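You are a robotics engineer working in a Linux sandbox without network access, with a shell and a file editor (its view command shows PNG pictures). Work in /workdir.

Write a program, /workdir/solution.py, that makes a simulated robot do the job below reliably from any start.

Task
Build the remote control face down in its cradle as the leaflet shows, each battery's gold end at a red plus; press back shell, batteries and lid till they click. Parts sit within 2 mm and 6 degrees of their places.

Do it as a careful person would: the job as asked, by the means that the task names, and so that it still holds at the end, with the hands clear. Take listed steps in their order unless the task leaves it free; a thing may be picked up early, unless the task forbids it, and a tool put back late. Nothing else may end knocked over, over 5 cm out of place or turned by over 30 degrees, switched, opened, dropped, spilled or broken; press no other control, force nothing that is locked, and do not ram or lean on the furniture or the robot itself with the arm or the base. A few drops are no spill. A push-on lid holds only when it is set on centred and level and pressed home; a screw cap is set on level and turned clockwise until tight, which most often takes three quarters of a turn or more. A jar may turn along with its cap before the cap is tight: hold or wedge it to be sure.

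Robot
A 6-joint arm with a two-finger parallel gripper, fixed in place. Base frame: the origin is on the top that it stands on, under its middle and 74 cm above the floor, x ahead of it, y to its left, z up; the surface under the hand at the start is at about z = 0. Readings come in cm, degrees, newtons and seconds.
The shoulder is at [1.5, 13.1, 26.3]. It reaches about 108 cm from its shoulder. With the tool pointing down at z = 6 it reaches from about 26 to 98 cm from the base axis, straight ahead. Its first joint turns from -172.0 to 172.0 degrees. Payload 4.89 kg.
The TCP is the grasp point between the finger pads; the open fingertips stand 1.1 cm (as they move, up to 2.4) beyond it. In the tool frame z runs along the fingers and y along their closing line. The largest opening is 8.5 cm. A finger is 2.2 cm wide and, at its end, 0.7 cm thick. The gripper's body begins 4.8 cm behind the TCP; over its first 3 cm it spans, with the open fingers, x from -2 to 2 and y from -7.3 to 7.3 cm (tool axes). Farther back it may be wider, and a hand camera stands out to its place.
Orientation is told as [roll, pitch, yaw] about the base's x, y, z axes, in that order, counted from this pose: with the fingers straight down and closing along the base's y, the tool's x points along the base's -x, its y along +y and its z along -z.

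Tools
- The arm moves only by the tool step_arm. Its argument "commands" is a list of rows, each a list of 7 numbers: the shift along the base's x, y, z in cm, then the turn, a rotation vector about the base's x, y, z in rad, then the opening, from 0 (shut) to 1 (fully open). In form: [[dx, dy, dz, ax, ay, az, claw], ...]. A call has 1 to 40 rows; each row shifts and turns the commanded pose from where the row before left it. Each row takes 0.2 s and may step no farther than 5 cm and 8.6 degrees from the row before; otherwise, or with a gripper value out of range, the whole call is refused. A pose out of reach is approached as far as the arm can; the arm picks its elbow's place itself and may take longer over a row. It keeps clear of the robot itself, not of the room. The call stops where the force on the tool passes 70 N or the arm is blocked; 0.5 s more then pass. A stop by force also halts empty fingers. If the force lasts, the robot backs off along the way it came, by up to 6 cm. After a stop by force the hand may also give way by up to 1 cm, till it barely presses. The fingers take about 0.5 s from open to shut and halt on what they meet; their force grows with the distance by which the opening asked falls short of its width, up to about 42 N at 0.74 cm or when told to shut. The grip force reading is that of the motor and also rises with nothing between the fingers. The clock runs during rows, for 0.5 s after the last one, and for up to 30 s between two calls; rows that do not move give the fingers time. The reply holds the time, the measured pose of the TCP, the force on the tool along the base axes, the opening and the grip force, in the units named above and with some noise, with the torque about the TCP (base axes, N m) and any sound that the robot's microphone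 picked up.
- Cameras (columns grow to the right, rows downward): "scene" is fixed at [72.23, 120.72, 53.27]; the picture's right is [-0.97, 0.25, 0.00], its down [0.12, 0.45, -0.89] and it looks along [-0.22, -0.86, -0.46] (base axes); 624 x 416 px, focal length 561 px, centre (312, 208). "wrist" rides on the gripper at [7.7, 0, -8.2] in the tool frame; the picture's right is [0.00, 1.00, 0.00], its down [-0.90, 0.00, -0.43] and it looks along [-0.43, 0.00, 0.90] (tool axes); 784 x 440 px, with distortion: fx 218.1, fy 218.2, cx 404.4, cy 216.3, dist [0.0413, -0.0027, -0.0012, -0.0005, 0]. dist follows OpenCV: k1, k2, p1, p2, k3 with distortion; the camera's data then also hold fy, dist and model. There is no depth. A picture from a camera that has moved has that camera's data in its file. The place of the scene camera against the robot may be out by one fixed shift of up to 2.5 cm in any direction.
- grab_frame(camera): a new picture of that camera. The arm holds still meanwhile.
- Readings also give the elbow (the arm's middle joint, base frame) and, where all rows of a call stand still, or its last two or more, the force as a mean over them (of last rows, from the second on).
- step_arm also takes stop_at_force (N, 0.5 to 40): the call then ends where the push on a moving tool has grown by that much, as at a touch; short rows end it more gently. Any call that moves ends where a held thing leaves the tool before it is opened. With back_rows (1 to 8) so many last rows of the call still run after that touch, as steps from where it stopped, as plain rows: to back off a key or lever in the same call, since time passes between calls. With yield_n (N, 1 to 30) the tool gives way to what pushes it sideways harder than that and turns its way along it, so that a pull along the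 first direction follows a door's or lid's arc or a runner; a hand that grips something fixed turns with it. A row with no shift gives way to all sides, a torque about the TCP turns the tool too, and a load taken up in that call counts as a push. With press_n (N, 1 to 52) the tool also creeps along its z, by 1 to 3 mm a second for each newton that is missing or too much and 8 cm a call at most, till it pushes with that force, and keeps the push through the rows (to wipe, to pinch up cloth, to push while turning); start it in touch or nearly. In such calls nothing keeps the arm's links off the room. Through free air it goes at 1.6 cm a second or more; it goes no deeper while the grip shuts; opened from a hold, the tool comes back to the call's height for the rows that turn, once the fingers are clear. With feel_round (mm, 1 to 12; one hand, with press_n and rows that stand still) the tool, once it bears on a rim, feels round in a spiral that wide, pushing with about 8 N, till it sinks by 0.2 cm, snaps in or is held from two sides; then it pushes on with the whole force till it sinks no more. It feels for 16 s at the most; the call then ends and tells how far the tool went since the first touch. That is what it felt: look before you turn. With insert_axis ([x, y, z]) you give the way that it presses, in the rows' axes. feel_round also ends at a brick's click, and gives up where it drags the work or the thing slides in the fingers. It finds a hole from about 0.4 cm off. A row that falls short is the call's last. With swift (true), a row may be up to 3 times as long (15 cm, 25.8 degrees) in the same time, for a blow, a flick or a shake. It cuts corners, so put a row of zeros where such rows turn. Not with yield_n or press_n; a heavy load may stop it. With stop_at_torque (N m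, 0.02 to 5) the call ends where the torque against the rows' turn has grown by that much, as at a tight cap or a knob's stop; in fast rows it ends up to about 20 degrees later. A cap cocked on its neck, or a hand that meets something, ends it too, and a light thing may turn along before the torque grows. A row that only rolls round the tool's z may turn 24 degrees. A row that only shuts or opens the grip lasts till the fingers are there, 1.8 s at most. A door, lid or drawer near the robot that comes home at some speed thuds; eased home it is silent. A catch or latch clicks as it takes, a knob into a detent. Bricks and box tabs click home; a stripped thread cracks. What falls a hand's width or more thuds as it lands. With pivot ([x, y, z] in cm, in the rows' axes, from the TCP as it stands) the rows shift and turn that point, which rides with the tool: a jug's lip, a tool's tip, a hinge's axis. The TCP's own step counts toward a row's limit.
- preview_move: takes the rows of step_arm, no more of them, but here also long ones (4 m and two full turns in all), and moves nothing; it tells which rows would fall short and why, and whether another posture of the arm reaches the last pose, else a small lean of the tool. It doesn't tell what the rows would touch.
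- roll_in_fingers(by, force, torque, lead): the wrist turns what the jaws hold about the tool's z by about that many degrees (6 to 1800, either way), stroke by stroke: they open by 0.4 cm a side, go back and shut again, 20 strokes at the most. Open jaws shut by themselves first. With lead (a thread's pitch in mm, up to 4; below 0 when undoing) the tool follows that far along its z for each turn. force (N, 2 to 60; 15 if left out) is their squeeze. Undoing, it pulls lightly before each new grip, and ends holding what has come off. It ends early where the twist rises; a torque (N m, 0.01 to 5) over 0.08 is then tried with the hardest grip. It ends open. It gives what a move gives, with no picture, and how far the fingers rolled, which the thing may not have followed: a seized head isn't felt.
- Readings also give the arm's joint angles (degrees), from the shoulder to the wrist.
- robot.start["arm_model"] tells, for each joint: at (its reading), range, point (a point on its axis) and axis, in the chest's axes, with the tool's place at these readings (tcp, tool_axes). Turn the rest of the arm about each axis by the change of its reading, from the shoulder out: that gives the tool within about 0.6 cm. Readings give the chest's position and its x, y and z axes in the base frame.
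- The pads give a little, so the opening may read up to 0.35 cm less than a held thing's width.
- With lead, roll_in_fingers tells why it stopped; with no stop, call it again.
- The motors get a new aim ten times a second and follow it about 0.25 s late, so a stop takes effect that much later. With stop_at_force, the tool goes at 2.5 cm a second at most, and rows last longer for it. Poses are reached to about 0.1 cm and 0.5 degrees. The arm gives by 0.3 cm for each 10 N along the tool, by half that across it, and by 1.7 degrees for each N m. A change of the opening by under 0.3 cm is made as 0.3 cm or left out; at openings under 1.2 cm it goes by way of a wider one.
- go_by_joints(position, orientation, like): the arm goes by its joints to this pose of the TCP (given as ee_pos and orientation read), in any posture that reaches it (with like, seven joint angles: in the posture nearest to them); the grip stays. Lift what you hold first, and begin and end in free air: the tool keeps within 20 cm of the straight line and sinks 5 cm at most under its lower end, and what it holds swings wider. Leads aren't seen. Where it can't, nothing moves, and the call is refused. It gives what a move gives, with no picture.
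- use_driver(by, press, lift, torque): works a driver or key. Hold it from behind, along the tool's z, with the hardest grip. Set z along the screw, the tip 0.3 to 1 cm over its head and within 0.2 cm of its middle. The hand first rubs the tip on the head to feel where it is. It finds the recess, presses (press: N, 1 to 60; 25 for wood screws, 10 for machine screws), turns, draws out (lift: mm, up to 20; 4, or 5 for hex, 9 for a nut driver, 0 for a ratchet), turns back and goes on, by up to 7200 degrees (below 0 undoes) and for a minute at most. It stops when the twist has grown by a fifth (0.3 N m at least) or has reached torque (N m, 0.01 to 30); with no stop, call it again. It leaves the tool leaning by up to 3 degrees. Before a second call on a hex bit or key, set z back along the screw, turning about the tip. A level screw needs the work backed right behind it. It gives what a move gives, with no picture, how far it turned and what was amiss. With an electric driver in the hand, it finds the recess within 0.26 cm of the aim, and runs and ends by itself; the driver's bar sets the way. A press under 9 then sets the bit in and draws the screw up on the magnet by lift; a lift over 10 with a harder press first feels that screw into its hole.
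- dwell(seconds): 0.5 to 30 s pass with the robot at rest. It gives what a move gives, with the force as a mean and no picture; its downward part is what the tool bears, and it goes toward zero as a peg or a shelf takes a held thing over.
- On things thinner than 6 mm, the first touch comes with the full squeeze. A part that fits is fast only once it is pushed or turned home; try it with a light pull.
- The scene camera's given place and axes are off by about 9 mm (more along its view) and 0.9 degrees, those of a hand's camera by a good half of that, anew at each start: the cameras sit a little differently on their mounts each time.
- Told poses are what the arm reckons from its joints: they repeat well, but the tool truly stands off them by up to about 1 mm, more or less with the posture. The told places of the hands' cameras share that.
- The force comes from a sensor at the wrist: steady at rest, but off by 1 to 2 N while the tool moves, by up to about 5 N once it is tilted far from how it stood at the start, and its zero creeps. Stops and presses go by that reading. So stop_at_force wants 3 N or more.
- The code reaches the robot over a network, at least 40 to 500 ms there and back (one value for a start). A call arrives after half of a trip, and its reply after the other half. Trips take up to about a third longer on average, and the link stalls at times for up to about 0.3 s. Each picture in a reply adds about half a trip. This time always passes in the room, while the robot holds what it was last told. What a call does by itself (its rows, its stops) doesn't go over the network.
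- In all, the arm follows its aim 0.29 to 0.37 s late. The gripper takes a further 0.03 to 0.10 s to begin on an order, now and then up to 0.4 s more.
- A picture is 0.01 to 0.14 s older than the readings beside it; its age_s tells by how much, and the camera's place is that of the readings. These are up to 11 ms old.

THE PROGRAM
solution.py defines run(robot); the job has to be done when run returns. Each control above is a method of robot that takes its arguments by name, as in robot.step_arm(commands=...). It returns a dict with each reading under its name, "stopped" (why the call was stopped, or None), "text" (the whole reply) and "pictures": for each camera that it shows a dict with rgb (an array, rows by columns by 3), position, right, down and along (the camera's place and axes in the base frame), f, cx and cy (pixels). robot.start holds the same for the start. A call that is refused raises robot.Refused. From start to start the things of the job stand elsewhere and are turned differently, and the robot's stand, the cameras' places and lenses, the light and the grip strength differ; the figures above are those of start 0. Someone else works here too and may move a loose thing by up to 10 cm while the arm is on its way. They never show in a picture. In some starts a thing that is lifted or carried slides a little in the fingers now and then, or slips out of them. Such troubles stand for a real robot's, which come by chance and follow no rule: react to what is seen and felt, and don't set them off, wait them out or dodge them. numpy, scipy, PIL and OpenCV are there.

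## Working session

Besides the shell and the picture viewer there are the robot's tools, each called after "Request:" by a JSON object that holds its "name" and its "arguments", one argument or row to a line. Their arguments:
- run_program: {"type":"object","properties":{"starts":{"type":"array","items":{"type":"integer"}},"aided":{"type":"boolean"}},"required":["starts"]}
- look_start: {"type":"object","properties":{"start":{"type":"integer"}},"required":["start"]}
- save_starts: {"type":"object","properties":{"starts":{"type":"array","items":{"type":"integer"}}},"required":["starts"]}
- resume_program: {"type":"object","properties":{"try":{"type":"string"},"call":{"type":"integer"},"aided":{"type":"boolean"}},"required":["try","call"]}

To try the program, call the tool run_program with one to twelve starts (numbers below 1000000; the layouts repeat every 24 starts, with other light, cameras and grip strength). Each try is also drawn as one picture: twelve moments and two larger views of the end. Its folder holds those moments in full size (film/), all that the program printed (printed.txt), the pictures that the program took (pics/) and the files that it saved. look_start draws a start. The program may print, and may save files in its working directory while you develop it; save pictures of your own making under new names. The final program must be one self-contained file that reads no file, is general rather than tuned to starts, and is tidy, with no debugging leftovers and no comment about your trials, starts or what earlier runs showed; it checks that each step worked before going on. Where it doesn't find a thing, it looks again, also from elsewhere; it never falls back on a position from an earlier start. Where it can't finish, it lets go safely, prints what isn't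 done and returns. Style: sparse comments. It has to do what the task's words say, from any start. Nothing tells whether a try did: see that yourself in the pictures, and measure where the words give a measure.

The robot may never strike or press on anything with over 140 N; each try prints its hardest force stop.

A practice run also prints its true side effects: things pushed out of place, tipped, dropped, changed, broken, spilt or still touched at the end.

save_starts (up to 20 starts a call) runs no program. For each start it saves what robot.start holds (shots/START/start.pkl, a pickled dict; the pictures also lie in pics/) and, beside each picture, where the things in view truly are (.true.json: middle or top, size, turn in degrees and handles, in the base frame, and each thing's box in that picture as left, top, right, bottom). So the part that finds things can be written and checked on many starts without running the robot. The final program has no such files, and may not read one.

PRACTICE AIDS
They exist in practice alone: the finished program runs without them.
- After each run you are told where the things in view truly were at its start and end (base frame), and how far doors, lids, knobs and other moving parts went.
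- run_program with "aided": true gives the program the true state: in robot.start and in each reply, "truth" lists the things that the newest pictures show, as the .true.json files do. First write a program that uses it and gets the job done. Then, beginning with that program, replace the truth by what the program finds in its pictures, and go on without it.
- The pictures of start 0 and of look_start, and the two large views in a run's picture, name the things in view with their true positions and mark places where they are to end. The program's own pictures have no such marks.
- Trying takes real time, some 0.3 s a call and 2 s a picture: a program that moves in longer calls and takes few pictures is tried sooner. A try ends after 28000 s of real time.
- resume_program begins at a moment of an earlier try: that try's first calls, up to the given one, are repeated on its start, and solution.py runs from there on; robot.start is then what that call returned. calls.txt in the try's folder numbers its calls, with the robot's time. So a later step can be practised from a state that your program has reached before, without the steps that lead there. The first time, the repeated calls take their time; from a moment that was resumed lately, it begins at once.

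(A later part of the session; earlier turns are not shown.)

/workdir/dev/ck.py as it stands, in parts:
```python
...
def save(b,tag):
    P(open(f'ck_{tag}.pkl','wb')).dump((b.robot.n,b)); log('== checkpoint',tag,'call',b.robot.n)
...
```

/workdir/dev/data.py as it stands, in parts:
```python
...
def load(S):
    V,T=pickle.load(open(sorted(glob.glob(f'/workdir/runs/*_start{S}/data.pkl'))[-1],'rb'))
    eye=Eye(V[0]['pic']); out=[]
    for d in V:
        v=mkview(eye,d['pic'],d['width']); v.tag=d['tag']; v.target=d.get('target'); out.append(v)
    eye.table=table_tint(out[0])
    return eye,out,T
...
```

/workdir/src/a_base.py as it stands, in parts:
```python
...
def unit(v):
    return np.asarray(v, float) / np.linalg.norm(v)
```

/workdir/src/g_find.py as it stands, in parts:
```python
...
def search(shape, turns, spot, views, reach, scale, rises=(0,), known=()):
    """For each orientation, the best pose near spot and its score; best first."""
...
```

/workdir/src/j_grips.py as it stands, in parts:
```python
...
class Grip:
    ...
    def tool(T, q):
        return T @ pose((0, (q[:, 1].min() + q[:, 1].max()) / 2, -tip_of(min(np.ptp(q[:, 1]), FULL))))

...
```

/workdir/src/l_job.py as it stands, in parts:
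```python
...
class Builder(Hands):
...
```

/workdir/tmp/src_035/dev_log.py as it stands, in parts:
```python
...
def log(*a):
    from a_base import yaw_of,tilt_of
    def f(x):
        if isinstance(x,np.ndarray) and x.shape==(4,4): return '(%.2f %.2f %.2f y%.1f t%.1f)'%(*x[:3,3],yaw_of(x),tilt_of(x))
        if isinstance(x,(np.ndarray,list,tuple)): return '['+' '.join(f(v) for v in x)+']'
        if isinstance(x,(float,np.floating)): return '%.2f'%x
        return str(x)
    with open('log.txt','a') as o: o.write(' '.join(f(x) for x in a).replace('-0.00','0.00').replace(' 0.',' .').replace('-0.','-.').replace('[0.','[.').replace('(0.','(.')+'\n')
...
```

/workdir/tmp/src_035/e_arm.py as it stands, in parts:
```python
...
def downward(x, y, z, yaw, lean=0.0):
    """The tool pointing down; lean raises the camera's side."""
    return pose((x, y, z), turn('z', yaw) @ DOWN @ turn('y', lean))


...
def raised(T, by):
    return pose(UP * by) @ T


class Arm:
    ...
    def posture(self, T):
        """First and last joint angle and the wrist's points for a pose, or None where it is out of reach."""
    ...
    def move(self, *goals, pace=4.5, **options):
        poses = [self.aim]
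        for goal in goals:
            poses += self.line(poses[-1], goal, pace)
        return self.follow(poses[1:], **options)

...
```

```bash
cd /workdir; cat src/h_station.py src/i_survey.py; cat dev/ck.py; cat dev/R dev/L dev/S
```

```text
from g_find import *  # dev


# ---------------------------------------------------------------- the station

class Station(Mover):
    """Finds the fixed things, and sets the camera right against them."""

    def __init__(self, robot):
        super().__init__(robot)
        self.cradle, self.trays, self.survey = None, [], []

    @property
    def fixtures(self):
        return [(CRADLE, self.cradle), *zip(TRAYS, self.trays)]

    def find_trays(self):
        self.move(raised(self.aim, 42 - self.aim[2, 3]))
        views, seen = [], []
        for bearing in (20, -25, 0, 55, -60):
            self.travel(downward(*turn('z', bearing) @ (52, 0, 42), bearing - 90, 8))
            views.append(self.look())
            if self.eye.table is None:
                self.eye.table = table_tint(views[0])
            for spot in spots(TRAYS[1], views[-1:], 0.8, 6, 1.5, 60)[:4]:
                seen.append(search(TRAYS[1], spins(3, 0, 180), spot, views[-1:], 5, 2.5)[0])
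            pairs = [(a + b, A, B) for a, A in seen for b, B in seen
                     if min(a, b) > 0.45 and 26 < gap(A, B)[0] < 46 and np.hypot(*B[:2, 3]) < 95
                     and np.hypot(*A[:2, 3]) < np.hypot(*B[:2, 3])]
            if len(views) < 2 or not pairs:
                continue
            pair = max(pairs, key=lambda p: p[0])[1:]
            for A, B in (pair, pair[::-1]):
                x, y, _ = A[:3, 3] - B[:3, 3]
                yaw = np.degrees(np.arctan2(y, x))
                self.cradle = flat(*(A[:2, 3] + B[:2, 3]) / 2, 0, yaw)
                self.trays = [flat(*T[:2, 3], 0, yaw + wrap(2 * (yaw_of(T) - yaw)) / 2) for T in (A, B)]
                self.leaflets = leaflet_feet(views, self.cradle[:3, 3], yaw)
                if any((np.abs((inv(self.cradle) @ L)[:2, 3] - (0, 18)) < (24, 11)).all() for L in self.leaflets):
                    return views
        raise Trouble('the parts boards and the leaflet are not to be seen')

    def find_station(self):
        overviews = self.find_trays()
        middle, yaw = apply(self.cradle, (0, 0, 1.2)), yaw_of(self.cradle)
        self.home = apply(self.cradle, (0, -10, 32))
        views = [self.look_at(middle, yaw + 90, 3, 0, 24)]
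        score, self.cradle = search(CRADLE, spins(2, yaw, 30), middle, views, 4, 5)[0]
        if score < 0.15:
            raise Trouble('the cradle is not to be seen')
        self.trays = [search(s, spins(1, yaw_of(T), 10), apply(T, s.middle), views, 2, 4)[0][1]
                      for s, T in zip(TRAYS, self.trays)]
        middle, yaw = apply(self.cradle, (0, 0, 1.2)), yaw_of(self.cradle)
        views += [self.look_at(middle, yaw + spin, back, 0, height)
                  for spin, back, height in ((0, 1, 16), (0, 10, 12), (180, 10, 12), (180, 1, 16))]
        self.cradle, *self.trays = calibrate(self.eye, self.fixtures, views, zooms=(0.2, 0.4, 0.8))
        self.close_views = views
        self.survey = [views[0]] + self.look_round()
        self.leaflets = leaflet_feet(overviews + self.survey, middle, yaw)

    def look_round(self):
        return [self.look_at(apply(self.cradle, (x, y, 0)), yaw_of(self.cradle) + 90, 3, 0, 26)
                for x, y in ((-26, 8), (-26, -16), (0, -18), (0, 10), (24, 8), (24, -16))]
from h_station import *  # dev


# ---------------------------------------------------------------- finding the parts

class Part:
    """A loose part. girth: size of its blot of colour; height: of its middle, mostly; tips: how it may lie tilted;
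    stand: the board and the place on it that are meant for it."""

    def __init__(self, name, shape, girth, height, twofold=False, tips=(), stand=None):
        self.name, self.shape, self.girth, self.height, self.twofold = name, shape, girth, height, twofold
        self.tips, self.stand = [turn('xy', t) for t in tips], stand
        self.radius = np.linalg.norm(shape.high - shape.middle)
        self.pose, self.score, self.doubt, self.seated = None, 0.0, 1.5, False
        self.sightings, self.views, self.misses = [], [], []

    @property
    def middle(self):
        return apply(self.pose, self.shape.middle)

    def missed(self, T):
        """How often the tool has failed at about this pose."""
        return sum(far < 0.7 and angle < 25 for far, angle in (gap(T, P) for P in self.misses))

    def turns(self, rests=()):
        step = np.clip(28 / self.radius, 3, 15)
        return spins(step, 0, 180 if self.twofold else 360) + [S @ R for R in rests for S in spins(step)]


def all_parts():
    rolls = [(0, a) for a in (90, 180, 30, 60, 120, 150)]
    pitches = [(a, 0) for a in (90, 30, 60, 135)]
    tilts = [(0, 180), (12, 0), (-12, 0), (0, 15), (0, -15), (0, 30), (0, -30)]
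    return {p.name: p for p in (
        Part('filter', FILTER, 2.5, 0.8, True),
        Part('circuit board', BOARD, 2.0, 2.0, tips=tilts, stand=(0, -5.14, 3.0)),
        Part('battery lid', LID, 1.3, 1.7, tips=tilts, stand=(0, 5.0, 5.74)),
        Part('front shell', FRONT, 2.5, 1.2, tips=tilts[1:]),
        Part('back shell', BACK, 2.5, 0.8, tips=tilts[1:]),
        Part('display', DISPLAY, 1.3, 1.7, tips=tilts, stand=(1, -5.16, -2.05)),
        Part('display frame', FRAME, 1.7, 1.7, True, tilts, stand=(1, -5.16, 5.44)),
        Part('key mat', MAT, 1.8, 0.7, tips=tilts),
        Part('rocker', ROCKER, 0.8, 0.7, True, rolls + [(20, 0)]),
        Part('power key', POWER, 0.6, 0.7, True, rolls + pitches + [(30, 30), (30, -30)]),
        Part('infrared window', WINDOW, 0.6, 0.8, True, pitches + [(180, 0), (0, 25)]),
        *(Part(f'{n} battery', BATTERY, 0.45, 0.9, tips=[(a, 0) for a in (-35, -18, 18, 35)]) for n in ('first', 'second')))}


def best_views(views, point, radius, count):
    """The views that show a place most clearly."""
    points = point + np.c_[np.vstack([disc(radius, n=6), (0, 0)]), np.zeros(7)]

    def merit(view):
        u, v = view.project(points)
        h, w = view.rgb.shape[:2]
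        shown = np.mean((u > 3) & (u < w - 4) & (v > 3) & (v < h - 4) & view.clear_of_hand(points))
        offset = view.lens[:3, 3] - point
        return shown ** 3 * offset[2] / (offset @ offset)

    ranked = sorted(views, key=merit, reverse=True)[:count]
    return [v for v in ranked if merit(v) > 0.4 * merit(ranked[0])]


def sight(part, views, cradle, hints, known):
    """Scores and rough poses for a part from views far off, best first."""
    places = [(p, 0) for p in spots(part.shape, views, part.height, part.girth, 4, 32, known)
              if (np.abs(apply(inv(cradle), p)[:2] - (-3, -8)) < (50, 34)).all()][:6]
    found = []
    for spot, bonus in places + [(hint, 0.15) for hint in hints]:
        shown = best_views(views, spot, part.radius, 3)
        if shown:
            turns = part.turns(part.tips[:1] if part.radius < 2.5 else ())
            score, T = search(part.shape, turns, spot, shown, 1.2 + 0.7 * part.radius,
                              np.clip(30 / part.radius, 4, 8), np.arange(0.3, 2.4, 0.45) - spot[2], known)[0]
            found.append((score + bonus, T))
    return sorted(found, key=lambda f: -f[0])


def likeness(shape, T, views, known):
    """How well the views bear a pose out: about 0 for nothing there, 0.4 to 0.9 for the real thing."""
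    middle, half = apply(T, shape.middle), np.linalg.norm(shape.high - shape.middle) + 1.5
    return np.mean([Plan(v, middle, half, 12, known).seek(shape).match(T, 0)[0, 0] for v in views])


def unexplained(shape, poses, views, others):
    """For each of some rival poses, how much of the pictures it leaves unexplained."""
    points = np.vstack([apply(T, shape.corners) for T in poses])
    rests = np.zeros(len(poses))
    for view in views:
        patch = Patch(view, points, 2 if np.ptp(points, axis=0).max() < 8 else 1, 6)
        for i, T in enumerate(poses):
            rest = patch.image - blur(patch.colours(patch.draw([(shape, T), *others])[0]), patch.sigma)
            rests[i] += np.log1p(total(rest * rest)[patch.inner] / 60).mean()
    return rests / len(views)


def around(bodies, spot, radius):
    return [(s, T) for s, T in bodies
            if np.linalg.norm(apply(T, s.middle) - spot) < radius + np.linalg.norm(s.high - s.middle)]


def spun(shape, T, degrees):
    """The pose turned about the shape's own middle."""
    return T @ pose(shape.middle) @ flat(0, 0, 0, degrees) @ pose(-shape.middle)


def pin_down(part, spot, views, known, reach=1.5):
    """Score and exact pose of a part that lies near a spot, from close views."""
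    shape, small = part.shape, part.radius < 3.1
    found = [T for _, T in search(shape, part.turns(part.tips), spot, views, reach, np.clip(36 / part.radius, 4, 12),
                                  np.arange(-0.9, 1.3, 0.3), known)]
    level = next(T for T in found if tilt_of(T) < 1)
    rough = [level, spun(shape, level, 90)] if small else [level]
    for T in found:
        if len(rough) < (6 if small else 3) and all(gap(spun(shape, T, a), Q)[1] > (28 if small else 10) for Q in rough
                                                    for a in ((0, 180) if part.twofold else (0,))):
            rough.append(T)
    others = around(known, apply(level, shape.middle), part.radius + 2)
    zooms = (0.3, 0.6, 1) if part.radius > 5 else (0.6, 1.2, 2)
    poses = [refine(shape, T, views, others, zooms) for T in rough]
    relief = Relief([b for b in others if b[0] in (CRADLE, *TRAYS)], apply(level, shape.middle))
    sunk = [np.percentile(relief.under(q, 0) - q[:, 2], 90) for q in (apply(T, shape.points()) for T in poses)]
    scores = np.array([likeness(shape, T, views, known) for T in poses]) - np.clip(np.array(sunk) - 0.3, 0, 0.3)
    rests = unexplained(shape, poses, views, others)
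    best = np.argmax(scores - 3 * rests / rests.min() - [0.07 * (tilt_of(T) > 150) for T in poses])
    part.rivals = list(zip(scores, rests, poses))  # dev
    return scores[best], poses[best]


def outward(T, views, others):
    """The window's tabs sit nearer to its outer face: its pose with that face the right way round, and how clearly."""
    poses = [refine(WINDOW, spun(WINDOW, T, a), views, others, (2, 3)) for a in (0, 180)]
    rests = unexplained(WINDOW, poses, views, others)
    return poses[rests.argmin()], rests.max() / rests.min() - 1
"""Checkpoints: wraps the robot, counts calls, pickles the builder before each step."""
import os; os.environ['OMP_NUM_THREADS']='1'; os.environ['OPENBLAS_NUM_THREADS']='1'
import sys; sys.path[:0]=['/workdir/src','/workdir/dev']
import pickle,glob
import l_job, c_parts
from l_job import *
from dev_log import log,snap
SH={k:v for k,v in vars(c_parts).items() if isinstance(v,Shape)}; SH.update(T0=TRAYS[0],T1=TRAYS[1]); ID={id(v):k for k,v in SH.items()}
class Counted:
    def __init__(s,r,n=0): s.r=r; s.n=n; s.start=r.start; s.Refused=r.Refused; s.truth={}
    def __getattr__(s,k):
        f=getattr(s.r,k)
        def g(**a):
            s.n+=1; out=f(**a)
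            with open('texts.txt','a') as o: o.write(f'{s.n} {k} '+' | '.join(l for l in out['text'].split('\n') if not l.startswith(('time_s','ee_pos','orientation','ft_force','mean force','torque','width','grip_force','joint angles','elbow','joints allow','chest')))+' '+str([q for q in out if q not in ('text','stopped','time_s','ee_pos','orientation','ft_force','mean force','torque','width','grip_force','joint angles','elbow','pictures','truth','chest position','chest axes')])+'\n')
            if k=='grab_frame' and 'truth' in out: s.truth=out['truth']
            return out
        return g
class P(pickle.Pickler):
    def persistent_id(s,o):
        if isinstance(o,Counted): return 'robot'
        return ID.get(id(o)) if isinstance(o,Shape) else None
def save(b,tag):
    P(open(f'ck_{tag}.pkl','wb')).dump((b.robot.n,b)); log('== checkpoint',tag,'call',b.robot.n)
def restore(robot,run,tag):
    r=Counted(robot)
    class U(pickle.Unpickler):
        def persistent_load(s,k): return r if k=='robot' else SH[k]
    r.n,b=U(open(f'/workdir/runs/{run}/ck_{tag}.pkl','rb')).load()
    for p in b.parts.values():
        for k,v in vars(all_parts()[p.name]).items(): vars(p).setdefault(k,v)
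        p.tips=all_parts()[p.name].tips
    return b
import dev_log; dev_log.HOOK[:]=[save]
def fresh(robot): return Builder(Counted(robot))

def whole(robot):
    import traceback
    BUILDER[:]=[fresh(robot)]
    try: l_job.run(robot)
    except Exception: log('!CRASH',traceback.format_exc()[-600:]); raise
    log('END')
STEPS={s.name:s for s in (*CASE_STEPS,battery_step('first battery',-1,-1),battery_step('second battery',1,1),LID_STEP)}
def onward(robot,run,name,last='battery lid'):
    b=restore(robot,run,name.replace(' ','_')); names=list(STEPS)
    for n in names[names.index(name):names.index(last)+1]:
        b.fit_in(STEPS[n])
        if n=='front shell': b.gauge()
    return b

DROP={}
_put=Builder.put
def put(self,step):
    if DROP.get(step.name):
        share=DROP[step.name].pop(0); move=self.move
        def broken(*goals,pace=4.5,**o):
            self.move=move; del self.__dict__['move']
            poses=[self.aim]
            for g in goals: poses+=self.line(poses[-1],g,pace)
            path=poses[1:]; k=min(int(share*len(path)),len(path)-1); path=(path+[path[-1]]*3)[:k+4]
            rows=self.rows(path)
            for r in rows[k:]: r[6]=min(1,r[6]+.13)
            self.opening=rows[-1][6]*FULL
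            for i in range(0,len(rows),40): self.reply=self.robot.step_arm(commands=rows[i:i+40])
            self.aim=self.tool; log('!INJECT',share); self.lose(path[k+1])
        self.move=broken
    return _put(self,step)
Builder.put=put

import k_plan
def upset(b,name,want=150):
    part=b.parts[name]; real=k_plan.tilt_of
    for k in range(3):
        b.locate(part)
        if real(part.pose)>want: break
        try:
            k_plan.tilt_of=lambda T:180-real(T)
            plan=b.choose_shift(part); k_plan.tilt_of=real
            b.take(part,*plan[:2]); b.set_down(plan[2]); b.fallen(part,part.pose,4); b.rise_to(HIGH)
        except Trouble as t: log('!upset',t); b.get_clear()
        finally: k_plan.tilt_of=real
    part.misses=[]; log('== upset',name,part.pose)

_pin=k_plan.pin_down; NPIN=[0]
def pin_down(part,spot,views,known,reach=1.5):
    out=_pin(part,spot,views,known,reach)
    if os.path.exists('texts.txt'): P(open(f'pin{dev_log.COUNT[0]+1:03d}.pkl','wb')).dump((part.name,spot,views,known,reach))
    return out
k_plan.pin_down=pin_down
def loadpin(run,n):
    class U(pickle.Unpickler):
        def persistent_load(s,k): return SH[k]
    name,*a=U(open(sorted(glob.glob(f'/workdir/runs/*{run}*/pin{n:03d}.pkl'))[-1],'rb')).load()
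    return all_parts()[name],*a
#!/bin/bash
# R : stub for whole runs;  R run 'name' 'last' : stub for resume_program
if [ -z "$1" ]; then body="whole(robot)"; else body="onward(robot,'$1','$2','${3:-battery lid}')"; grep "checkpoint ${2// /_} " /workdir/runs/$1/log.txt; fi
printf "import sys; sys.path[:0]=['/workdir/src','/workdir/dev']\nfrom ck import *\ndef run(robot):\n    $body\n" > /workdir/solution.py
#!/bin/bash
# L [pattern] : compact log of the last (matching) run
cat $(ls -d /workdir/runs/*$1* | tail -1)/log.txt | tr '\n' '~' | sed 's/~  snap/ #/g' | tr '~' '\n'
#!/usr/bin/env python3
"""S [run number] : anomalies of each start of a batch"""
import sys,glob,re,os
runs=sorted(glob.glob('/workdir/runs/*')); n=sys.argv[1] if len(sys.argv)>1 else os.path.basename(runs[-1])[:3]
for r in sorted(glob.glob(f'/workdir/runs/{n}_*'),key=lambda r:int(r.split('start')[-1])):
    S=int(r.split('start')[-1]); out=[]; step=''; last=None; said=None
    try: L=open(r+'/log.txt').read().split('\n')
    except OSError: print(S,'no log'); continue
    for l in L:
        if l.startswith('== check'): step=l.split()[2]
        note=None
        if l.startswith('!'): note=l[1:100].replace('TROUBLE the ','T:').replace(step.replace('_',' '),'')
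        elif l.startswith('shift'): note='shift'+(' NONE' if 'inf' in l else '')
        elif l.startswith('stock') and step: note='resurvey'
        elif l.startswith('heard') and 'snap' not in l: note=l
        elif l=='END': note='END'
        if note:
            if said!=step: out.append('['+step+']'); said=step
            out.append(note+';')
    print(f'{S}(L{S%24})',' '.join(out)[:int(os.environ.get('W',700))])
```

```bash
cd /workdir; export OMP_NUM_THREADS=1 OPENBLAS_NUM_THREADS=1; cat solution.py; cat > tmp/an_prev.py <<'E'
import sys,pickle,collections,re
sys.path[:0]=['src','dev']
import numpy as np
L=pickle.load(open('runs/043_start66/prev.pkl','rb'))
c=collections.Counter(re.sub(r'[-\d.]+','#',t)[:200] for T,n,t in L)
for k,v in c.most_common(): print(v,k)
E
python3 tmp/an_prev.py
```

```text
import sys; sys.path[:0]=['/workdir/src','/workdir/dev']
from ck import *
def run(robot):
    b=Builder(robot); rng=np.random.default_rng(0); out=[]
    b.move(downward(45,10,25,-90))
    n=0
    while n<700:
        r,a=rng.uniform(24,46),rng.uniform(-35,65)
        T=downward(*turn('z',a)@(r,0,rng.uniform(2,7)),rng.uniform(0,360),rng.choice([0,0,0,15,-15,30,-30,45,-45,58]))
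        c=T[:3,3]-b.wrist[1]*T[:3,2]
        if np.hypot(*(c-b.shoulder)[:2])<20: continue
        n+=1
        path=b.line(b.aim,raised(T,8)); path=path[len(path)//3::max(len(path)//3,1)][:2]+[raised(T,8),T]
        try: rep=robot.preview_move(commands=b.rows(path))
        except robot.Refused as e: rep={'text':'REFUSED '+str(e)}
        out.append((T,len(path),rep['text']))
        if n<4: print(rep)
    pickle.dump(out,open('prev.pkl','wb'))
466 every row is in reach
58 would fall short: row #, # (row #: the arm would meet the robot's body; short by # cm and # degrees; another posture of the arm reaches the last pose)
55 would fall short: row # (row #: the arm would meet the robot's body; short by # cm and # degrees; no clear posture reaches the last pose from here; it does with the tool turned by [#, #, #] degrees ab
28 would fall short: row #, # (row #: the arm would meet the robot's body; short by # cm and # degrees; no clear posture reaches the last pose from here; it does with the tool turned by [#, #, #] degrees
21 would fall short: row #, # (row #: joint # at its end (# is at the shoulder); short by # cm and # degrees; another posture of the arm reaches the last pose)
18 would fall short: row #, #, # (row #: the arm would meet the robot's body; short by # cm and # degrees; another posture of the arm reaches the last pose)
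13 would fall short: row # (row #: the arm would meet the robot's body; short by # cm and # degrees; another posture of the arm reaches the last pose)
12 would fall short: row #, #, # (row #: joint # at its end (# is at the shoulder); short by # cm and # degrees; another posture of the arm reaches the last pose)
10 would fall short: row #, #, # (row #: joint # at its end (# is at the shoulder); short by # cm and # degrees; no clear posture reaches the last pose from here; it does with the tool turned by [#, #, #
10 would fall short: row #, #, # (row #: the arm would meet the robot's body; short by # cm and # degrees; no clear posture reaches the last pose from here; it does with the tool turned by [#, #, #] degr
7 would fall short: row #, # (row #: joint # at its end (# is at the shoulder); short by # cm and # degrees; no clear posture reaches the last pose from here; it does with the tool turned by [#, #, #] d
1 would fall short: row # (row #: joint # at its end (# is at the shoulder); short by # cm and # degrees; no clear posture reaches the last pose from here; it does with the tool turned by [#, #, #] degr
1 would fall short: row #, #, # (row #: the arm would meet the robot's body; short by # cm and # degrees; no clear posture reaches the last pose from here)
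```

```bash
cd /workdir; export OMP_NUM_THREADS=1 OPENBLAS_NUM_THREADS=1; cat > tmp/an_prev.py <<'E'
import sys,pickle,collections,re
sys.path[:0]=['src','dev']
import numpy as np
from l_job import *
class Fake: pass
r=Fake(); r.start=pickle.load(open('shots/18/start.pkl','rb'))
b=Builder(r)
print(b.shoulder,b.side,b.links,b.wrist)
L=pickle.load(open('runs/043_start66/prev.pkl','rb'))
def feats(s,T):
    centre = T[:3, 3] - s.wrist[1] * T[:3, 2]
    x, y, _ = centre - s.shoulder
    first = np.arctan2(y, x) - np.arcsin(s.side / np.hypot(x, y))
    left = np.array([-np.sin(first), np.cos(first), 0]); fw=np.array([np.cos(first),np.sin(first),0])
    inward = unit(np.cross(left, T[:3, 2]))
    bend = centre + s.wrist[0] * inward
    end = bend - s.side * left
    last = np.degrees(np.arctan2(-inward @ T[:3, 1], inward @ T[:3, 0]))
    arm=end-s.shoulder
    return np.array([np.hypot(x,y),last,arm@fw,arm[2],np.linalg.norm(arm),T[:3,2]@fw,T[:3,2]@left,np.hypot(*T[:2,3]),T[2,3]])
rows=[]
for T,n,t in L:
    m=re.search(r'row ([\d, ]+) \(row (\d+): (.*?);',t)
    bad=[int(k) for k in m.group(1).split(',')] if m else []
    if m and 'body' not in m.group(3): continue
    rows.append((n in bad, bool(b.posture(T)), *feats(b,T)))
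    if len(bad)==1 and 0: print(t)
A=np.array(rows,float); np.save('tmp/prevA.npy',A)
print(collections.Counter(map(tuple,A[:,:2])))
np.set_printoptions(precision=2,suppress=True,linewidth=150)
print('bad but accepted'); print(A[(A[:,0]==1)&(A[:,1]==1)][:,2:])
import PIL.Image,PIL.ImageDraw
im=PIL.Image.new('RGB',(1200,600),'white'); d=PIL.ImageDraw.Draw(im)
for a in A:
    c='red' if a[0] else 'green'
    x,y=50+(a[4]+10)*12,400-a[5]*12; d.ellipse((x-3,y-3,x+3,y+3),fill=c if a[1] else None,outline=c)
    x,y=650+(a[4]+10)*12,300-a[7]*280; d.ellipse((x-3,y-3,x+3,y+3),fill=c if a[1] else None,outline=c)
for v in range(-10,40,5):
    d.text((50+(v+10)*12,580),str(v),fill='black'); d.text((650+(v+10)*12,580),str(v),fill='black')
for v in range(-15,30,5): d.text((10,400-v*12),str(v),fill='black')
im.save('tmp/s.png')
E
python3 tmp/an_prev.py
```

```text
[ 6.01e+00 -1.00e-02  2.63e+01] 13.401148 (np.float64(42.50279735191142), np.float64(39.20358908867441)) (np.float64(10.003688974784211), np.float64(24.200000000000003))
Counter({(np.float64(0.0), np.float64(1.0)): 451, (np.float64(1.0), np.float64(0.0)): 162, (np.float64(0.0), np.float64(0.0)): 20, (np.float64(1.0), np.float64(1.0)): 16})
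bad but accepted
[[  27.18  107.74   13.88   -6.09   15.16    0.16    0.69   45.58    5.25]
 [  27.65   62.22   14.46   -2.54   14.68    0.21   -0.45   33.08    5.13]
 [  28.11   97.53   14.71   -0.45   14.72    0.03    0.26   37.95    2.82]
 [  25.39   28.77   13.71  -12.15   18.32    0.56   -0.43   40.64    3.24]
 [  27.58   18.95   14.4    -2.16   14.56    0.24   -0.09   37.38    3.21]
 [  25.49    5.92   14.57  -13.56   19.9     0.7    -0.1    45.13    2.67]
 [  27.01 -140.71   15.91  -17.73   23.82    0.46   -0.71   37.56    2.31]
 [  24.32   10.84   14.75    0.86   14.78   -0.8     0.29   26.02    6.01]
 [  26.89  166.7    14.58   -7.72   16.49    0.48    0.13   44.09    2.49]
 [  26.07 -140.38   14.79  -15.76   21.61    0.46   -0.71   38.97    4.25]
 [  26.71 -144.54   14.92   -1.27   14.98   -0.5     0.5    33.76    2.15]
 [  26.43 -126.81   13.71   -9.37   16.61    0.33   -0.62   35.64    4.05]
 [  29.43   14.75   20.48    1.49   20.53   -0.76    0.38   29.07    6.77]
 [  28.99 -110.2    16.15  -12.21   20.24    0.16   -0.83   35.08    4.2 ]
 [  27.6   -57.03   14.5    -3.97   15.04    0.24    0.44   42.12    4.09]
 [  29.49   82.9    16.3    -4.37   16.88    0.06   -0.7    31.43    5.69]]
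```

View /workdir/tmp/s.png

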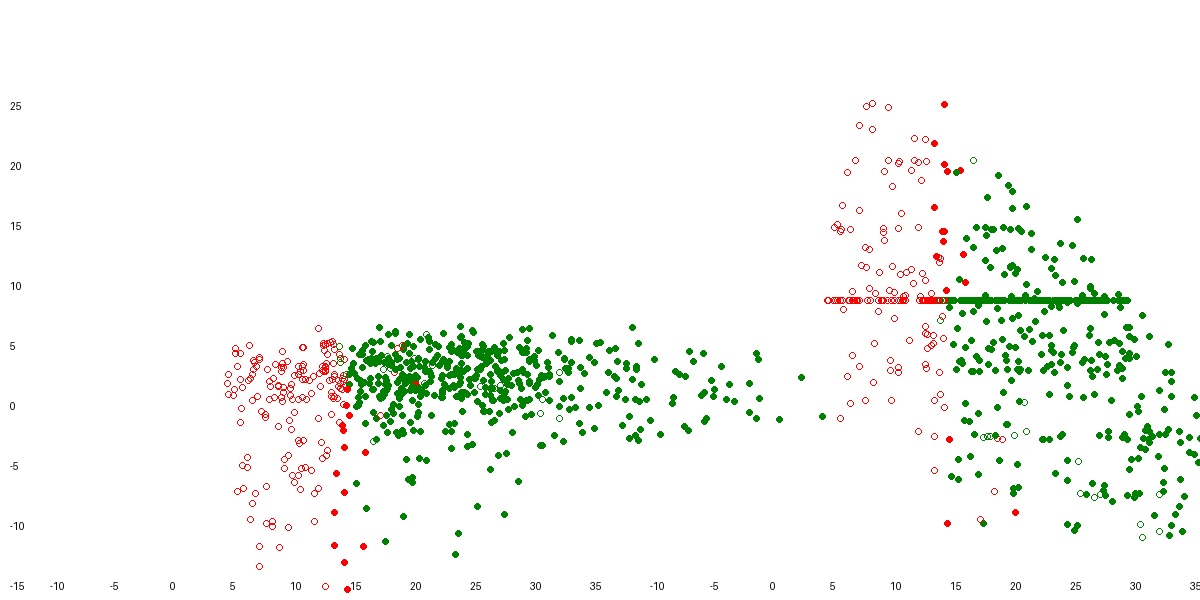

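```bash
cd /workdir; export OMP_NUM_THREADS=1; python3 - <<'E'
import numpy as np
A=np.load('tmp/prevA.npy'); bad=A[:,0]==1; ok=A[:,1]==1
hy,last,fw,az,nr,zf,zl,r,z=A[:,2:].T
for a,b,c in ((14.9,2.2,0),(14.9,2.6,5),(15,3,5),(14.8,2.5,5)):
    acc=ok&(fw>a+b*zl**2)&(r>26+c*np.maximum(-zf,0))
    print(a,b,c,'bad accepted',(acc&bad).sum(),'good rejected',(~acc&~bad&ok).sum()); print(np.round(A[acc&bad][:,2:],2))
np.set_printoptions(precision=2,suppress=True,linewidth=150)
m=(fw>14.5)&(r<31)&(zf<-.4); print(A[m])
E
grep -n "IR\|infrared" runs/042_start68/log.txt | head -3; sed -n '/checkpoint key_mat/,/checkpoint infrared/p' runs/042_start68/log.txt | cut -c1-170 | head -60
```

```text
14.9 2.2 0 bad accepted 2 good rejected 4
[[ 2.943e+01  1.475e+01  2.048e+01  1.490e+00  2.053e+01 -7.600e-01
   3.800e-01  2.907e+01  6.770e+00]
 [ 2.949e+01  8.290e+01  1.630e+01 -4.370e+00  1.688e+01  6.000e-02
  -7.000e-01  3.143e+01  5.690e+00]]
14.9 2.6 5 bad accepted 1 good rejected 27
[[ 2.949e+01  8.290e+01  1.630e+01 -4.370e+00  1.688e+01  6.000e-02
  -7.000e-01  3.143e+01  5.690e+00]]
15 3 5 bad accepted 0 good rejected 29
[]
14.8 2.5 5 bad accepted 1 good rejected 27
[[ 2.949e+01  8.290e+01  1.630e+01 -4.370e+00  1.688e+01  6.000e-02
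  -7.000e-01  3.143e+01  5.690e+00]]
[[   0.      1.     40.88    3.82   33.28   -0.8    33.29   -0.84    0.11   29.85    4.21]
 [   0.      0.     38.75   -0.54   31.06    0.08   31.06   -0.85   -0.01   24.89    5.07]
 [   1.      0.     29.15   10.88   18.69    2.32   18.83   -0.68    0.19   24.35    4.56]
 [   0.      1.     41.94   -6.63   34.35   -2.7    34.45   -0.83   -0.18   26.8     2.35]
 [   0.      1.     26.88   10.64   17.77   -2.15   17.9    -0.8     0.28   26.04    2.99]
 [   0.      1.     42.12  -16.88   34.09   -1.96   34.14   -0.74   -0.42   26.8     3.4 ]
 [   0.      1.     34.18   -3.41   22.78    5.52   23.44   -0.5    -0.03   28.22    5.87]
 [   0.      0.     29.71   -8.62   17.82    2.52   18.     -0.49   -0.09   24.27    2.91]
 [   0.      0.     30.04  168.4    18.17    3.66   18.53   -0.49   -0.12   24.15    4.1 ]
 [   0.      1.     28.25   20.59   17.37    3.18   17.66   -0.62    0.33   29.08    5.74]
 [   0.      0.     41.8   172.29   32.45    2.29   32.53   -0.69   -0.13   30.96    4.47]
 [   0.      0.     38.74  -10.22   30.84   -1.12   30.86   -0.8    -0.27   24.21    4.  ]
 [   0.      1.     33.87    9.77   25.62   -0.13   25.62   -0.81    0.26   28.39    4.99]
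 [   0.      1.     40.25   -9.18   30.79    1.67   30.83   -0.69   -0.16   29.27    3.88]
 [   0.      1.     28.89   26.31   16.65    1.37   16.71   -0.43    0.25   30.45    2.23]
 [   0.      1.     30.07   22.26   20.72   -0.4    20.73   -0.67    0.52   30.4     5.22]
 [   0.      1.     39.75    2.17   30.35    3.3    30.52   -0.71    0.04   30.05    5.42]
 [   0.      1.     41.14  -21.15   32.78   -3.46   32.96   -0.68   -0.5    26.46    2.1 ]
 [   0.      0.     35.62   -9.03   25.84    1.09   25.86   -0.69   -0.16   24.39    3.3 ]
 [   0.      0.     32.06  -12.36   20.39    3.46   20.69   -0.48   -0.12   24.22    3.92]
 [   0.      0.     40.19   -7.07   32.49   -1.51   32.53   -0.83   -0.19   25.79    3.55]
 [   0.      1.     29.03 -166.14   17.      3.38   17.34   -0.48    0.14   27.31    3.87]
 [   1.      1.     24.32   10.84   14.75    0.86   14.78   -0.8     0.29   26.02    6.01]
 [   0.      1.     31.7    23.64   19.83    4.68   20.38   -0.45    0.23   30.52    5.44]
 [   1.      0.     31.07   -3.18   19.36    4.52   19.88   -0.5    -0.03   25.15    4.87]
 [   0.      1.     33.58    7.68   25.37    0.59   25.37   -0.82    0.21   27.28    5.66]
 [   0.      0.     30.22  -11.27   18.36    2.6    18.55   -0.49   -0.11   24.47    3.04]
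 [   1.      0.     30.7  -173.98   18.94    4.27   19.41   -0.5     0.06   26.44    4.64]
 [   0.      0.     36.66    2.18   27.05    0.94   27.06   -0.71    0.04   24.65    3.06]
 [   0.      1.     38.93  -27.44   29.97    0.06   29.97   -0.61   -0.59   27.92    6.01]
 [   0.      1.     38.11  -38.45   28.2    -0.83   28.21   -0.47   -0.71   30.13    6.  ]
 [   0.      1.     36.09    7.54   26.38    3.2    26.57   -0.7     0.13   27.23    5.38]
 [   0.      1.     37.49  168.51   27.8     1.73   27.85   -0.68   -0.2    26.45    3.98]
 [   0.      1.     26.26   19.78   15.11    2.63   15.34   -0.63    0.32   27.98    5.16]
 [   0.      0.     36.02  -26.7    25.67    4.02   25.99   -0.58   -0.41   25.79    6.89]
 [   0.      1.     45.45   -8.11   37.99    0.05   37.99   -0.82   -0.22   30.15    5.12]
 [   0.      1.     34.7     4.67   23.33    2.02   23.42   -0.5     0.05   28.73    2.37]
 [   0.      1.     34.14    2.59   22.73    3.18   22.95   -0.5     0.03   28.85    3.53]
 [   0.      1.     46.59  -10.51   39.1    -0.1    39.1    -0.8    -0.28   28.22    5.04]
 [   0.      1.     35.56 -169.     24.23    6.09   24.98   -0.49    0.11   30.08    6.52]
 [   0.      1.     37.55    6.96   27.95    0.73   27.96   -0.7     0.12   30.4     2.9 ]
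 [   1.      0.     26.72   12.43   17.51   -1.28   17.56   -0.78    0.33   24.92    3.91]
 [   0.      1.     39.94  171.04   30.46    1.05   30.48   -0.69   -0.15   29.06    3.25]
 [   1.      1.     29.43   14.75   20.48    1.49   20.53   -0.76    0.38   29.07    6.77]
 [   0.      0.     37.18  172.45   27.54    1.18   27.57   -0.7    -0.13   25.36    3.36]
 [   0.      0.     32.98  161.96   21.34    5.49   22.03   -0.47   -0.18   24.51    6.08]
 [   0.      1.     26.69   18.18   15.68    0.18   15.68   -0.64    0.3    27.82    2.65]
 [   0.      1.     39.34  -30.37   30.16   -1.18   30.19   -0.57   -0.63   28.91    4.98]
 [   0.      1.     33.1    10.34   24.75   -2.86   24.92   -0.8     0.28   28.74    2.27]
 [   0.      1.     35.75 -165.8    24.39    3.72   24.67   -0.48    0.14   29.61    4.21]
 [   0.      1.     30.57 -170.89   20.31    2.79   20.5    -0.69    0.16   26.29    4.99]
 [   0.      1.     30.6    13.33   18.77    5.56   19.58   -0.48    0.13   27.57    6.04]]
1:stock [[filter .65] [circuit b .92] [battery l .93] [front she .61] [back shel .70] [display .92] [display f .48] [key mat .54] [rocker .49] [power key .71] [infrared  .61] [first bat .47] [second ba .12]]
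131:== checkpoint infrared_window call 454
132:inspect infrared window .72 (49.51 7.08 .06 y85.8 t1.6)
== checkpoint key_mat call 282
inspect key mat .79 (25.40 20.61 -.04 y-146.4 t0.4)
  snap 22
take key mat .77 (25.41 20.62 -.04 y-146.6 t0.0) .02 .14
ground 1.34
!TROUBLE the fingers do not get round the key mat
inspect key mat .79 (25.39 20.61 -.03 y-146.4 t0.5)
  snap 23
take key mat .77 (25.40 20.60 -.03 y-146.6 t0.0) .02 .22
ground 1.24
!TROUBLE the fingers do not get round the key mat
inspect key mat .79 (25.40 20.61 -.05 y-146.3 t0.3)
  snap 24
take key mat .79 (25.41 20.61 -.05 y-146.5 t0.0) .01 .06
ground 1.58
!TROUBLE the fingers do not get round the key mat
inspect key mat .78 (25.39 20.61 -.04 y-146.4 t0.5)
  snap 25
take key mat .77 (25.37 20.59 -.05 y-146.5 t0.0) .01 .08
ground 1.35
!TROUBLE the fingers do not get round the key mat
inspect key mat .78 (25.41 20.60 -.08 y-146.5 t0.2)
  snap 26
take key mat .79 (25.41 20.63 -.08 y-146.5 t0.0) .03 .01
ground 1.34
!TROUBLE the fingers do not get round the key mat
inspect key mat .79 (25.39 20.62 -.02 y-146.4 t0.6)
  snap 27
take key mat .75 (25.39 20.61 -.03 y-146.2 t0.0) .01 .26
ground 1.04
!TROUBLE the fingers do not get round the key mat
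inspect key mat .79 (25.40 20.61 -.05 y-146.4 t0.3)
  snap 28
shift 2.07 [(26.09 23.36 2.44 y-126.9 t180.0) (39.47 48.17 2.53 y0.0 t180.0) (39.51 45.34 .05 y-131.5 t0.0)]
take key mat .81 (25.41 20.61 -.05 y-146.6 t0.0) .01 .14
ground .01
at grip [.00 -.01 .03] None
gripped 1.77 1.79 7.00 [-.50 -.10 1.30]
inspect key mat .79 (39.51 45.27 -.03 y-130.8 t0.4)
  snap 29
take key mat .78 (39.50 45.27 -.03 y-130.9 t0.0) .01 .05
ground .00
at grip [-.04 .05 .02] None
gripped 5.60 5.60 7.70 [.30 -.30 .50]
hold .23 [.00 .00 .28] [.23 .04 .00] 5.60 7.20
  snap 30
!SLID .27 [.03 -3.83 .00] [-.05 .00 .27]
  snap 31
  snap 32
put (.00 .01 .66 y-.0 t0.3) .70 [.00 -.60 -.10]
sighted .51 (.05 .03 .00 y-.4 t0.0)
  snap 33
touch .00
== checkpoint infrared_window call 454
```

```bash
cd /workdir; sed -n '283,312p' runs/042_start68/texts.txt | cut -c1-260
```

```text
283 step_arm  ["joints allow a turn about the tool's z of"]
284 grab_frame taken ['taken']
285 step_arm  ["joints allow a turn about the tool's z of"]
286 grab_frame taken ['taken']
287 step_arm  ["joints allow a turn about the tool's z of"]
288 grab_frame taken ['taken']
289 step_arm  ["joints allow a turn about the tool's z of"]
290 step_arm  ["joints allow a turn about the tool's z of"]
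291 grab_frame taken ['taken']
292 step_arm  ["joints allow a turn about the tool's z of"]
293 grab_frame taken ['taken']
294 step_arm  ["joints allow a turn about the tool's z of"]
295 grab_frame taken ['taken']
296 step_arm  ["joints allow a turn about the tool's z of"]
297 step_arm  ["joints allow a turn about the tool's z of"]
298 step_arm  ["joints allow a turn about the tool's z of"]
299 step_arm  ["joints allow a turn about the tool's z of"]
300 step_arm  ["joints allow a turn about the tool's z of"]
301 step_arm  ["joints allow a turn about the tool's z of"]
302 grab_frame taken ['taken']
303 step_arm  ["joints allow a turn about the tool's z of"]
304 grab_frame taken ['taken']
305 step_arm  ["joints allow a turn about the tool's z of"]
306 grab_frame taken ['taken']
307 step_arm  ["joints allow a turn about the tool's z of"]
308 step_arm  ["joints allow a turn about the tool's z of"]
309 grab_frame taken ['taken']
310 step_arm  ["joints allow a turn about the tool's z of"]
311 step_arm  ["joints allow a turn about the tool's z of"]
312 step_arm  ["joints allow a turn about the tool's z of"]
```

```bash
cd /workdir; sed -n '288,300p' runs/042_start68/calls.txt | cut -c1-300; grep -c short runs/042_start68/texts.txt; grep -h "short\|stopped" runs/042_*/texts.txt | sed 's/^[0-9]* //; s/[-0-9.]\+/#/g' | cut -c1-200 | sort | uniq -c | sort -rn | head
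```

```text
288 476.3 s grab_frame
289 486.1 s step_arm
290 487.2 s step_arm
291 487.3 s grab_frame
292 488.6 s step_arm
293 488.7 s grab_frame
294 489.9 s step_arm
295 489.9 s grab_frame
296 491.9 s step_arm
297 493.4 s step_arm
298 494.5 s step_arm
299 498.4 s step_arm
300 500.1 s step_arm
2
    246 step_arm stopped in row #: the force on the tool changed by as much as was asked; the commanded pose now lies on the row's line, as far along as the tool got ["joints allow a turn about the tool's z o
     63 step_arm out of reach, approached as far as the arm can: row # (row #: the arm would meet the robot's body; short by # cm and # degrees) ['out of reach, approached as far as the arm can', "joints allo
     23 step_arm the tool went since the first touch: [#, #, #] | stopped in row #: it sank and bears again, or is held from two sides; the commanded pose is now the measured one ["joints allow a turn about t
      2 step_arm stopped in row #: the held thing left the tool; the commanded pose is now the measured one ["joints allow a turn about the tool's z of", 'stopped in row #']
```

```bash
cd /workdir; cat > solution.py <<'E'
import sys; sys.path[:0]=['/workdir/src','/workdir/dev']
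from ck import *
def run(robot):
    b=Builder(robot); b.opening=FULL
    b.move(downward(45,10,25,-90))
    for bearing in (39,0):
      for fw in (16,15.4,15.0,14.7):
        for yaw in (-146.6,33.4):
            h=np.hypot(fw+10.0,13.4)
            p=b.shoulder[:2]+h*np.array([np.cos(np.radians(bearing+8)),np.sin(np.radians(bearing+8))])
            T=downward(*p,2.6,yaw+bearing-39)
            b.move(raised(T,8)); out=[]
            for z in (4,2,1,0):
                ok=b.move(raised(T,z),pace=1,stop_at_force=5)
                out.append((ok,np.round(b.tool[:3,3]-raised(T,z)[:3,3],2).tolist()))
            log(bearing,fw,yaw,str(out),b.reply['ft_force'])
            b.move(raised(T,8))
E
```

```text
(no output)
```

Request:
{"name": "run_program", "arguments": {
  "starts": [68],
  "aided": true
}}

```text
start 68: the program ran to its end; ended at 217 s after 97 calls; force stops 0; side effects: none; picture: runs/044_start68/film.png
truly, at the start (base frame, cm): front shell middle [85.1, 51.4, 1.8], turned 141.0 degrees; display frame middle [72.4, 36.9, 1.7], turned -137.0 degrees; display middle [67.0, 42.0, 1.7], turned -132.0 degrees; key mat middle [25.4, 20.6, 0.4], turned -146.0 degrees; temperature rocker middle [31.8, 28.5, 0.4], turned -42.0 degrees; power key middle [45.7, 42.9, 0.4], turned -43.0 degrees; infrared window middle [49.5, 7.1, 0.6], turned 86.0 degrees; circuit board middle [46.1, 16.6, 2.1], turned -137.0 degrees; back shell middle [81.9, 45.7, 0.8], turned -144.0 degrees; black battery middle [34.0, 27.4, 0.5], turned 134.0 degrees; black battery middle [29.7, 11.5, 1.1], turned 171.0 degrees; battery lid middle [40.9, 7.4, 1.7], turned -135.0 degrees; remote control leaflet middle [65.2, 5.0, 13.3], turned -135.0 degrees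; filter cassette leaflet middle [30.6, -34.8, 13.3], turned -135.0 degrees; clogged filter middle [25.7, 1.8, 0.8], turned -45.0 degrees; parts board middle [40.4, 15.1, 0.8], turned -135.0 degrees
truly, at the end (base frame, cm): front shell middle [85.1, 51.4, 1.8], turned 141.0 degrees; display frame middle [72.4, 36.9, 1.7], turned -137.0 degrees; display middle [67.0, 42.0, 1.7], turned -132.0 degrees; key mat middle [25.4, 20.6, 0.4], turned -146.0 degrees; temperature rocker middle [31.8, 28.5, 0.4], turned -42.0 degrees; power key middle [45.7, 42.9, 0.4], turned -43.0 degrees; infrared window middle [49.5, 7.1, 0.6], turned 86.0 degrees; circuit board middle [46.1, 16.6, 2.1], turned -137.0 degrees; back shell middle [81.9, 45.7, 0.8], turned -144.0 degrees; black battery middle [34.0, 27.4, 0.5], turned 134.0 degrees; black battery middle [29.7, 11.5, 1.1], turned 171.0 degrees; battery lid middle [40.9, 7.4, 1.7], turned -135.0 degrees; clogged filter middle [25.7, 1.8, 0.8], turned -45.0 degrees; parts board middle [40.4, 15.1, 0.8], turned -135.0 degrees; black thumb nut middle [15.8, -5.9, 5.0], turned -135.0 degrees; grille middle [8.8, -13.0, 3.9], turned -135.0 degrees
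```

```bash
cd /workdir; dev/L | cut -c1-220
```

```text
39 16 -146.60 [(True, [-.02, .03, .05]), (True, [-.02, .01, .01]), (True, [-.03, .03, .02]), (True, [-.04, .02, -.02])] [-.20 .20 .60]
39 16 33.40 [(True, [.04, -.02, -.02]), (True, [-.06, .02, -.02]), (True, [.02, -.03, -.02]), (True, [.01, -.02, -.01])] [.00 -.10 .50]
39 15.40 -146.60 [(True, [.05, -.04, .05]), (True, [.06, -.03, .02]), (True, [.02, .02, -.02]), (True, [.02, .01, .02])] [.70 -.60 -.10]
39 15.40 33.40 [(True, [-.05, -.0, .03]), (True, [-.04, .01, .02]), (True, [.04, -.05, -.01]), (True, [-.07, -.01, .0])] [.10 -.10 .70]
39 15.00 -146.60 [(True, [.02, -.04, .02]), (True, [.02, -.0, -.02]), (True, [-.0, -.01, -.01]), (True, [-.0, -.01, .01])] [-.10 .20 .00]
39 15.00 33.40 [(True, [.02, -.0, .01]), (True, [.06, .01, .01]), (True, [.01, .03, .04]), (False, [-.04, -.01, .31])] [.00 -.10 -.10]
39 14.70 -146.60 [(True, [.04, -.02, .04]), (True, [-.04, -.02, -.03]), (False, [-.01, -.01, .54]), (False, [-.02, -.0, 1.45])] [.60 -.40 1.00]
39 14.70 33.40 [(True, [-.06, -.04, .05]), (True, [-.01, -.03, -.01]), (False, [.02, -.02, .5]), (False, [-.01, -.0, 1.39])] [.10 .10 .50]
0 16 -146.60 [(True, [.06, -.0, .01]), (True, [.03, .01, .0]), (True, [.01, .04, -.02]), (True, [-.05, .05, -.04])] [-.20 -.20 -.10]
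0 16 33.40 [(True, [.01, -.02, -.02]), (True, [-.01, .01, -.02]), (True, [.02, -.01, .08]), (True, [.0, -.02, -.02])] [-.50 .60 -.30]
0 15.40 -146.60 [(True, [-.05, .06, .0]), (True, [.05, .05, -.01]), (True, [.03, .0, .01]), (True, [-.03, -.02, -.03])] [.30 .20 .20]
0 15.40 33.40 [(True, [.0, -.01, .05]), (True, [.02, -.02, .02]), (True, [.03, .0, -.02]), (True, [-.03, .02, -.01])] [.00 .20 1.10]
0 15.00 -146.60 [(True, [.06, -.01, .07]), (True, [.05, .02, .01]), (True, [.06, .01, -.03]), (True, [-.04, .03, .18])] [-.70 -.30 .30]
0 15.00 33.40 [(True, [.0, -.05, .08]), (True, [.0, .03, -.02]), (True, [-.05, -.07, .0]), (True, [-.02, .03, .0])] [-.70 -.30 .90]
0 14.70 -146.60 [(True, [-.05, .05, .0]), (True, [.01, .04, -.02]), (False, [.01, .02, .76]), (False, [.0, .01, 1.68])] [-.90 -.60 1.10]
0 14.70 33.40 [(True, [-.08, -.0, .01]), (True, [.02, -.06, .01]), (False, [-.03, -.03, .32]), (False, [-.03, -.04, 1.32])] [-.80 -.50 .10]
```

```bash
cd /workdir; sed -n '/checkpoint front_shell/,/checkpoint display_frame/p' runs/042_start70/log.txt | grep -v snap | cut -c1-170 | head -50; cat dev/ed.py
```

```text
== checkpoint front_shell call 27
inspect front shell .64 (88.64 45.19 1.57 y41.0 t0.4)
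shift 3.11 [(83.13 49.10 3.01 y140.8 t180.0) (40.78 46.38 2.60 y45.1 t175.0) (47.33 47.42 .67 y86.1 t5.0)]
take front shell .43 (88.61 45.14 1.56 y41.0 t0.0) .07 .09
at grip [.00 .02 .03] None
gripped 5.63 5.92 .00 [-.10 .00 .50]
gripped 5.32 5.92 .00 [-.10 -.40 .20]
gripped 4.93 5.92 .00 [.00 -.20 .50]
gripped 4.64 5.92 .10 [.00 -.30 .10]
!TROUBLE the front shell is not held
inspect front shell .61 (89.01 44.78 1.55 y30.5 t1.1)
shift 2.69 [(83.23 48.06 3.16 y180.0 t180.0) (40.81 48.06 2.39 y45.1 t175.0) (47.33 47.42 .40 y55.5 t5.0)]
take front shell .34 (88.95 44.71 1.54 y30.2 t0.0) .10 .24
at grip [.01 -.04 .01] None
gripped 4.93 5.15 .10 [.20 -.40 .30]
gripped 4.51 5.15 .00 [-.20 .40 .30]
gripped 4.25 5.15 .10 [.20 .30 .20]
gripped 3.85 5.15 .00 [-.20 .50 .30]
!TROUBLE the front shell is not held
inspect front shell .61 (89.68 44.47 1.55 y35.3 t0.9)
shift 3.48 [(90.93 38.05 3.27 y60.0 t165.0) (47.00 41.02 2.70 y45.1 t170.0) (47.33 47.42 .54 y20.3 t5.0)]
take front shell .43 (89.65 44.51 1.53 y34.9 t0.0) .05 .37
ground .59
!TROUBLE the fingers do not get round the front shell
inspect front shell .60 (89.65 44.47 1.56 y35.0 t1.2)
inspect back shell .54 (90.89 37.81 .08 y-1.8 t1.1)
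shift 1.70 [(90.80 34.41 2.70 y-179.4 t180.0) (44.96 45.06 2.70 y0.0 t180.0) (47.36 47.46 .05 y-44.9 t0.0)]
take back shell .50 (90.94 37.83 .05 y-1.9 t0.0) .03 .07
at grip [-.01 .02 -.01] None
gripped 5.48 5.48 19.40 [-.90 .80 2.70]
inspect front shell -.13 (96.53 51.27 1.32 y44.8 t46.1)
stock [[filter .76] [circuit b .96] [battery l .92] [front she .26] [back shel .53] [display .88] [display f .49] [key mat .72] [rocker .68] [power key .87] [infrared  .8
inspect front shell .03 (90.77 57.35 .98 y-136.2 t34.0)
inspect front shell .71 (50.91 53.25 1.53 y-7.3 t0.2)
take front shell .58 (50.92 53.28 1.53 y-7.4 t0.0) .03 .02
at grip [.00 .00 -.02] None
gripped 5.48 5.46 18.80 [.60 .60 1.80]
hold .62 [.00 .02 .13] [-.03 -.02 .00] 5.48 18.80
put (.00 -.02 -.03 y0.0 t0.4) -.10 [-.80 .50 2.30]
sighted .79 (.00 .03 .00 y-.2 t0.0)
touch .04
touch .02
touch .00
gauge 10 .00 [.00 -.01 -.08 -.13 .06 -.09] (.00 .01 1.60 y-.0 t0.0)
== checkpoint display_frame call 223
def sub(f,a,b,n=1):
    s=open('/workdir/src/'+f).read(); assert s.count(a)>=1,(f,a); open('/workdir/src/'+f,'w').write(s.replace(a,b) if n==0 else s.replace(a,b,n))
def block(f,start,end,new):
    """replace from start up to (not including) end; end None = to the file's end"""
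    s=open('/workdir/src/'+f).read(); i=s.index(start); j=len(s) if end is None else s.index(end,i+1)
    open('/workdir/src/'+f,'w').write(s[:i]+new+s[j:])
```

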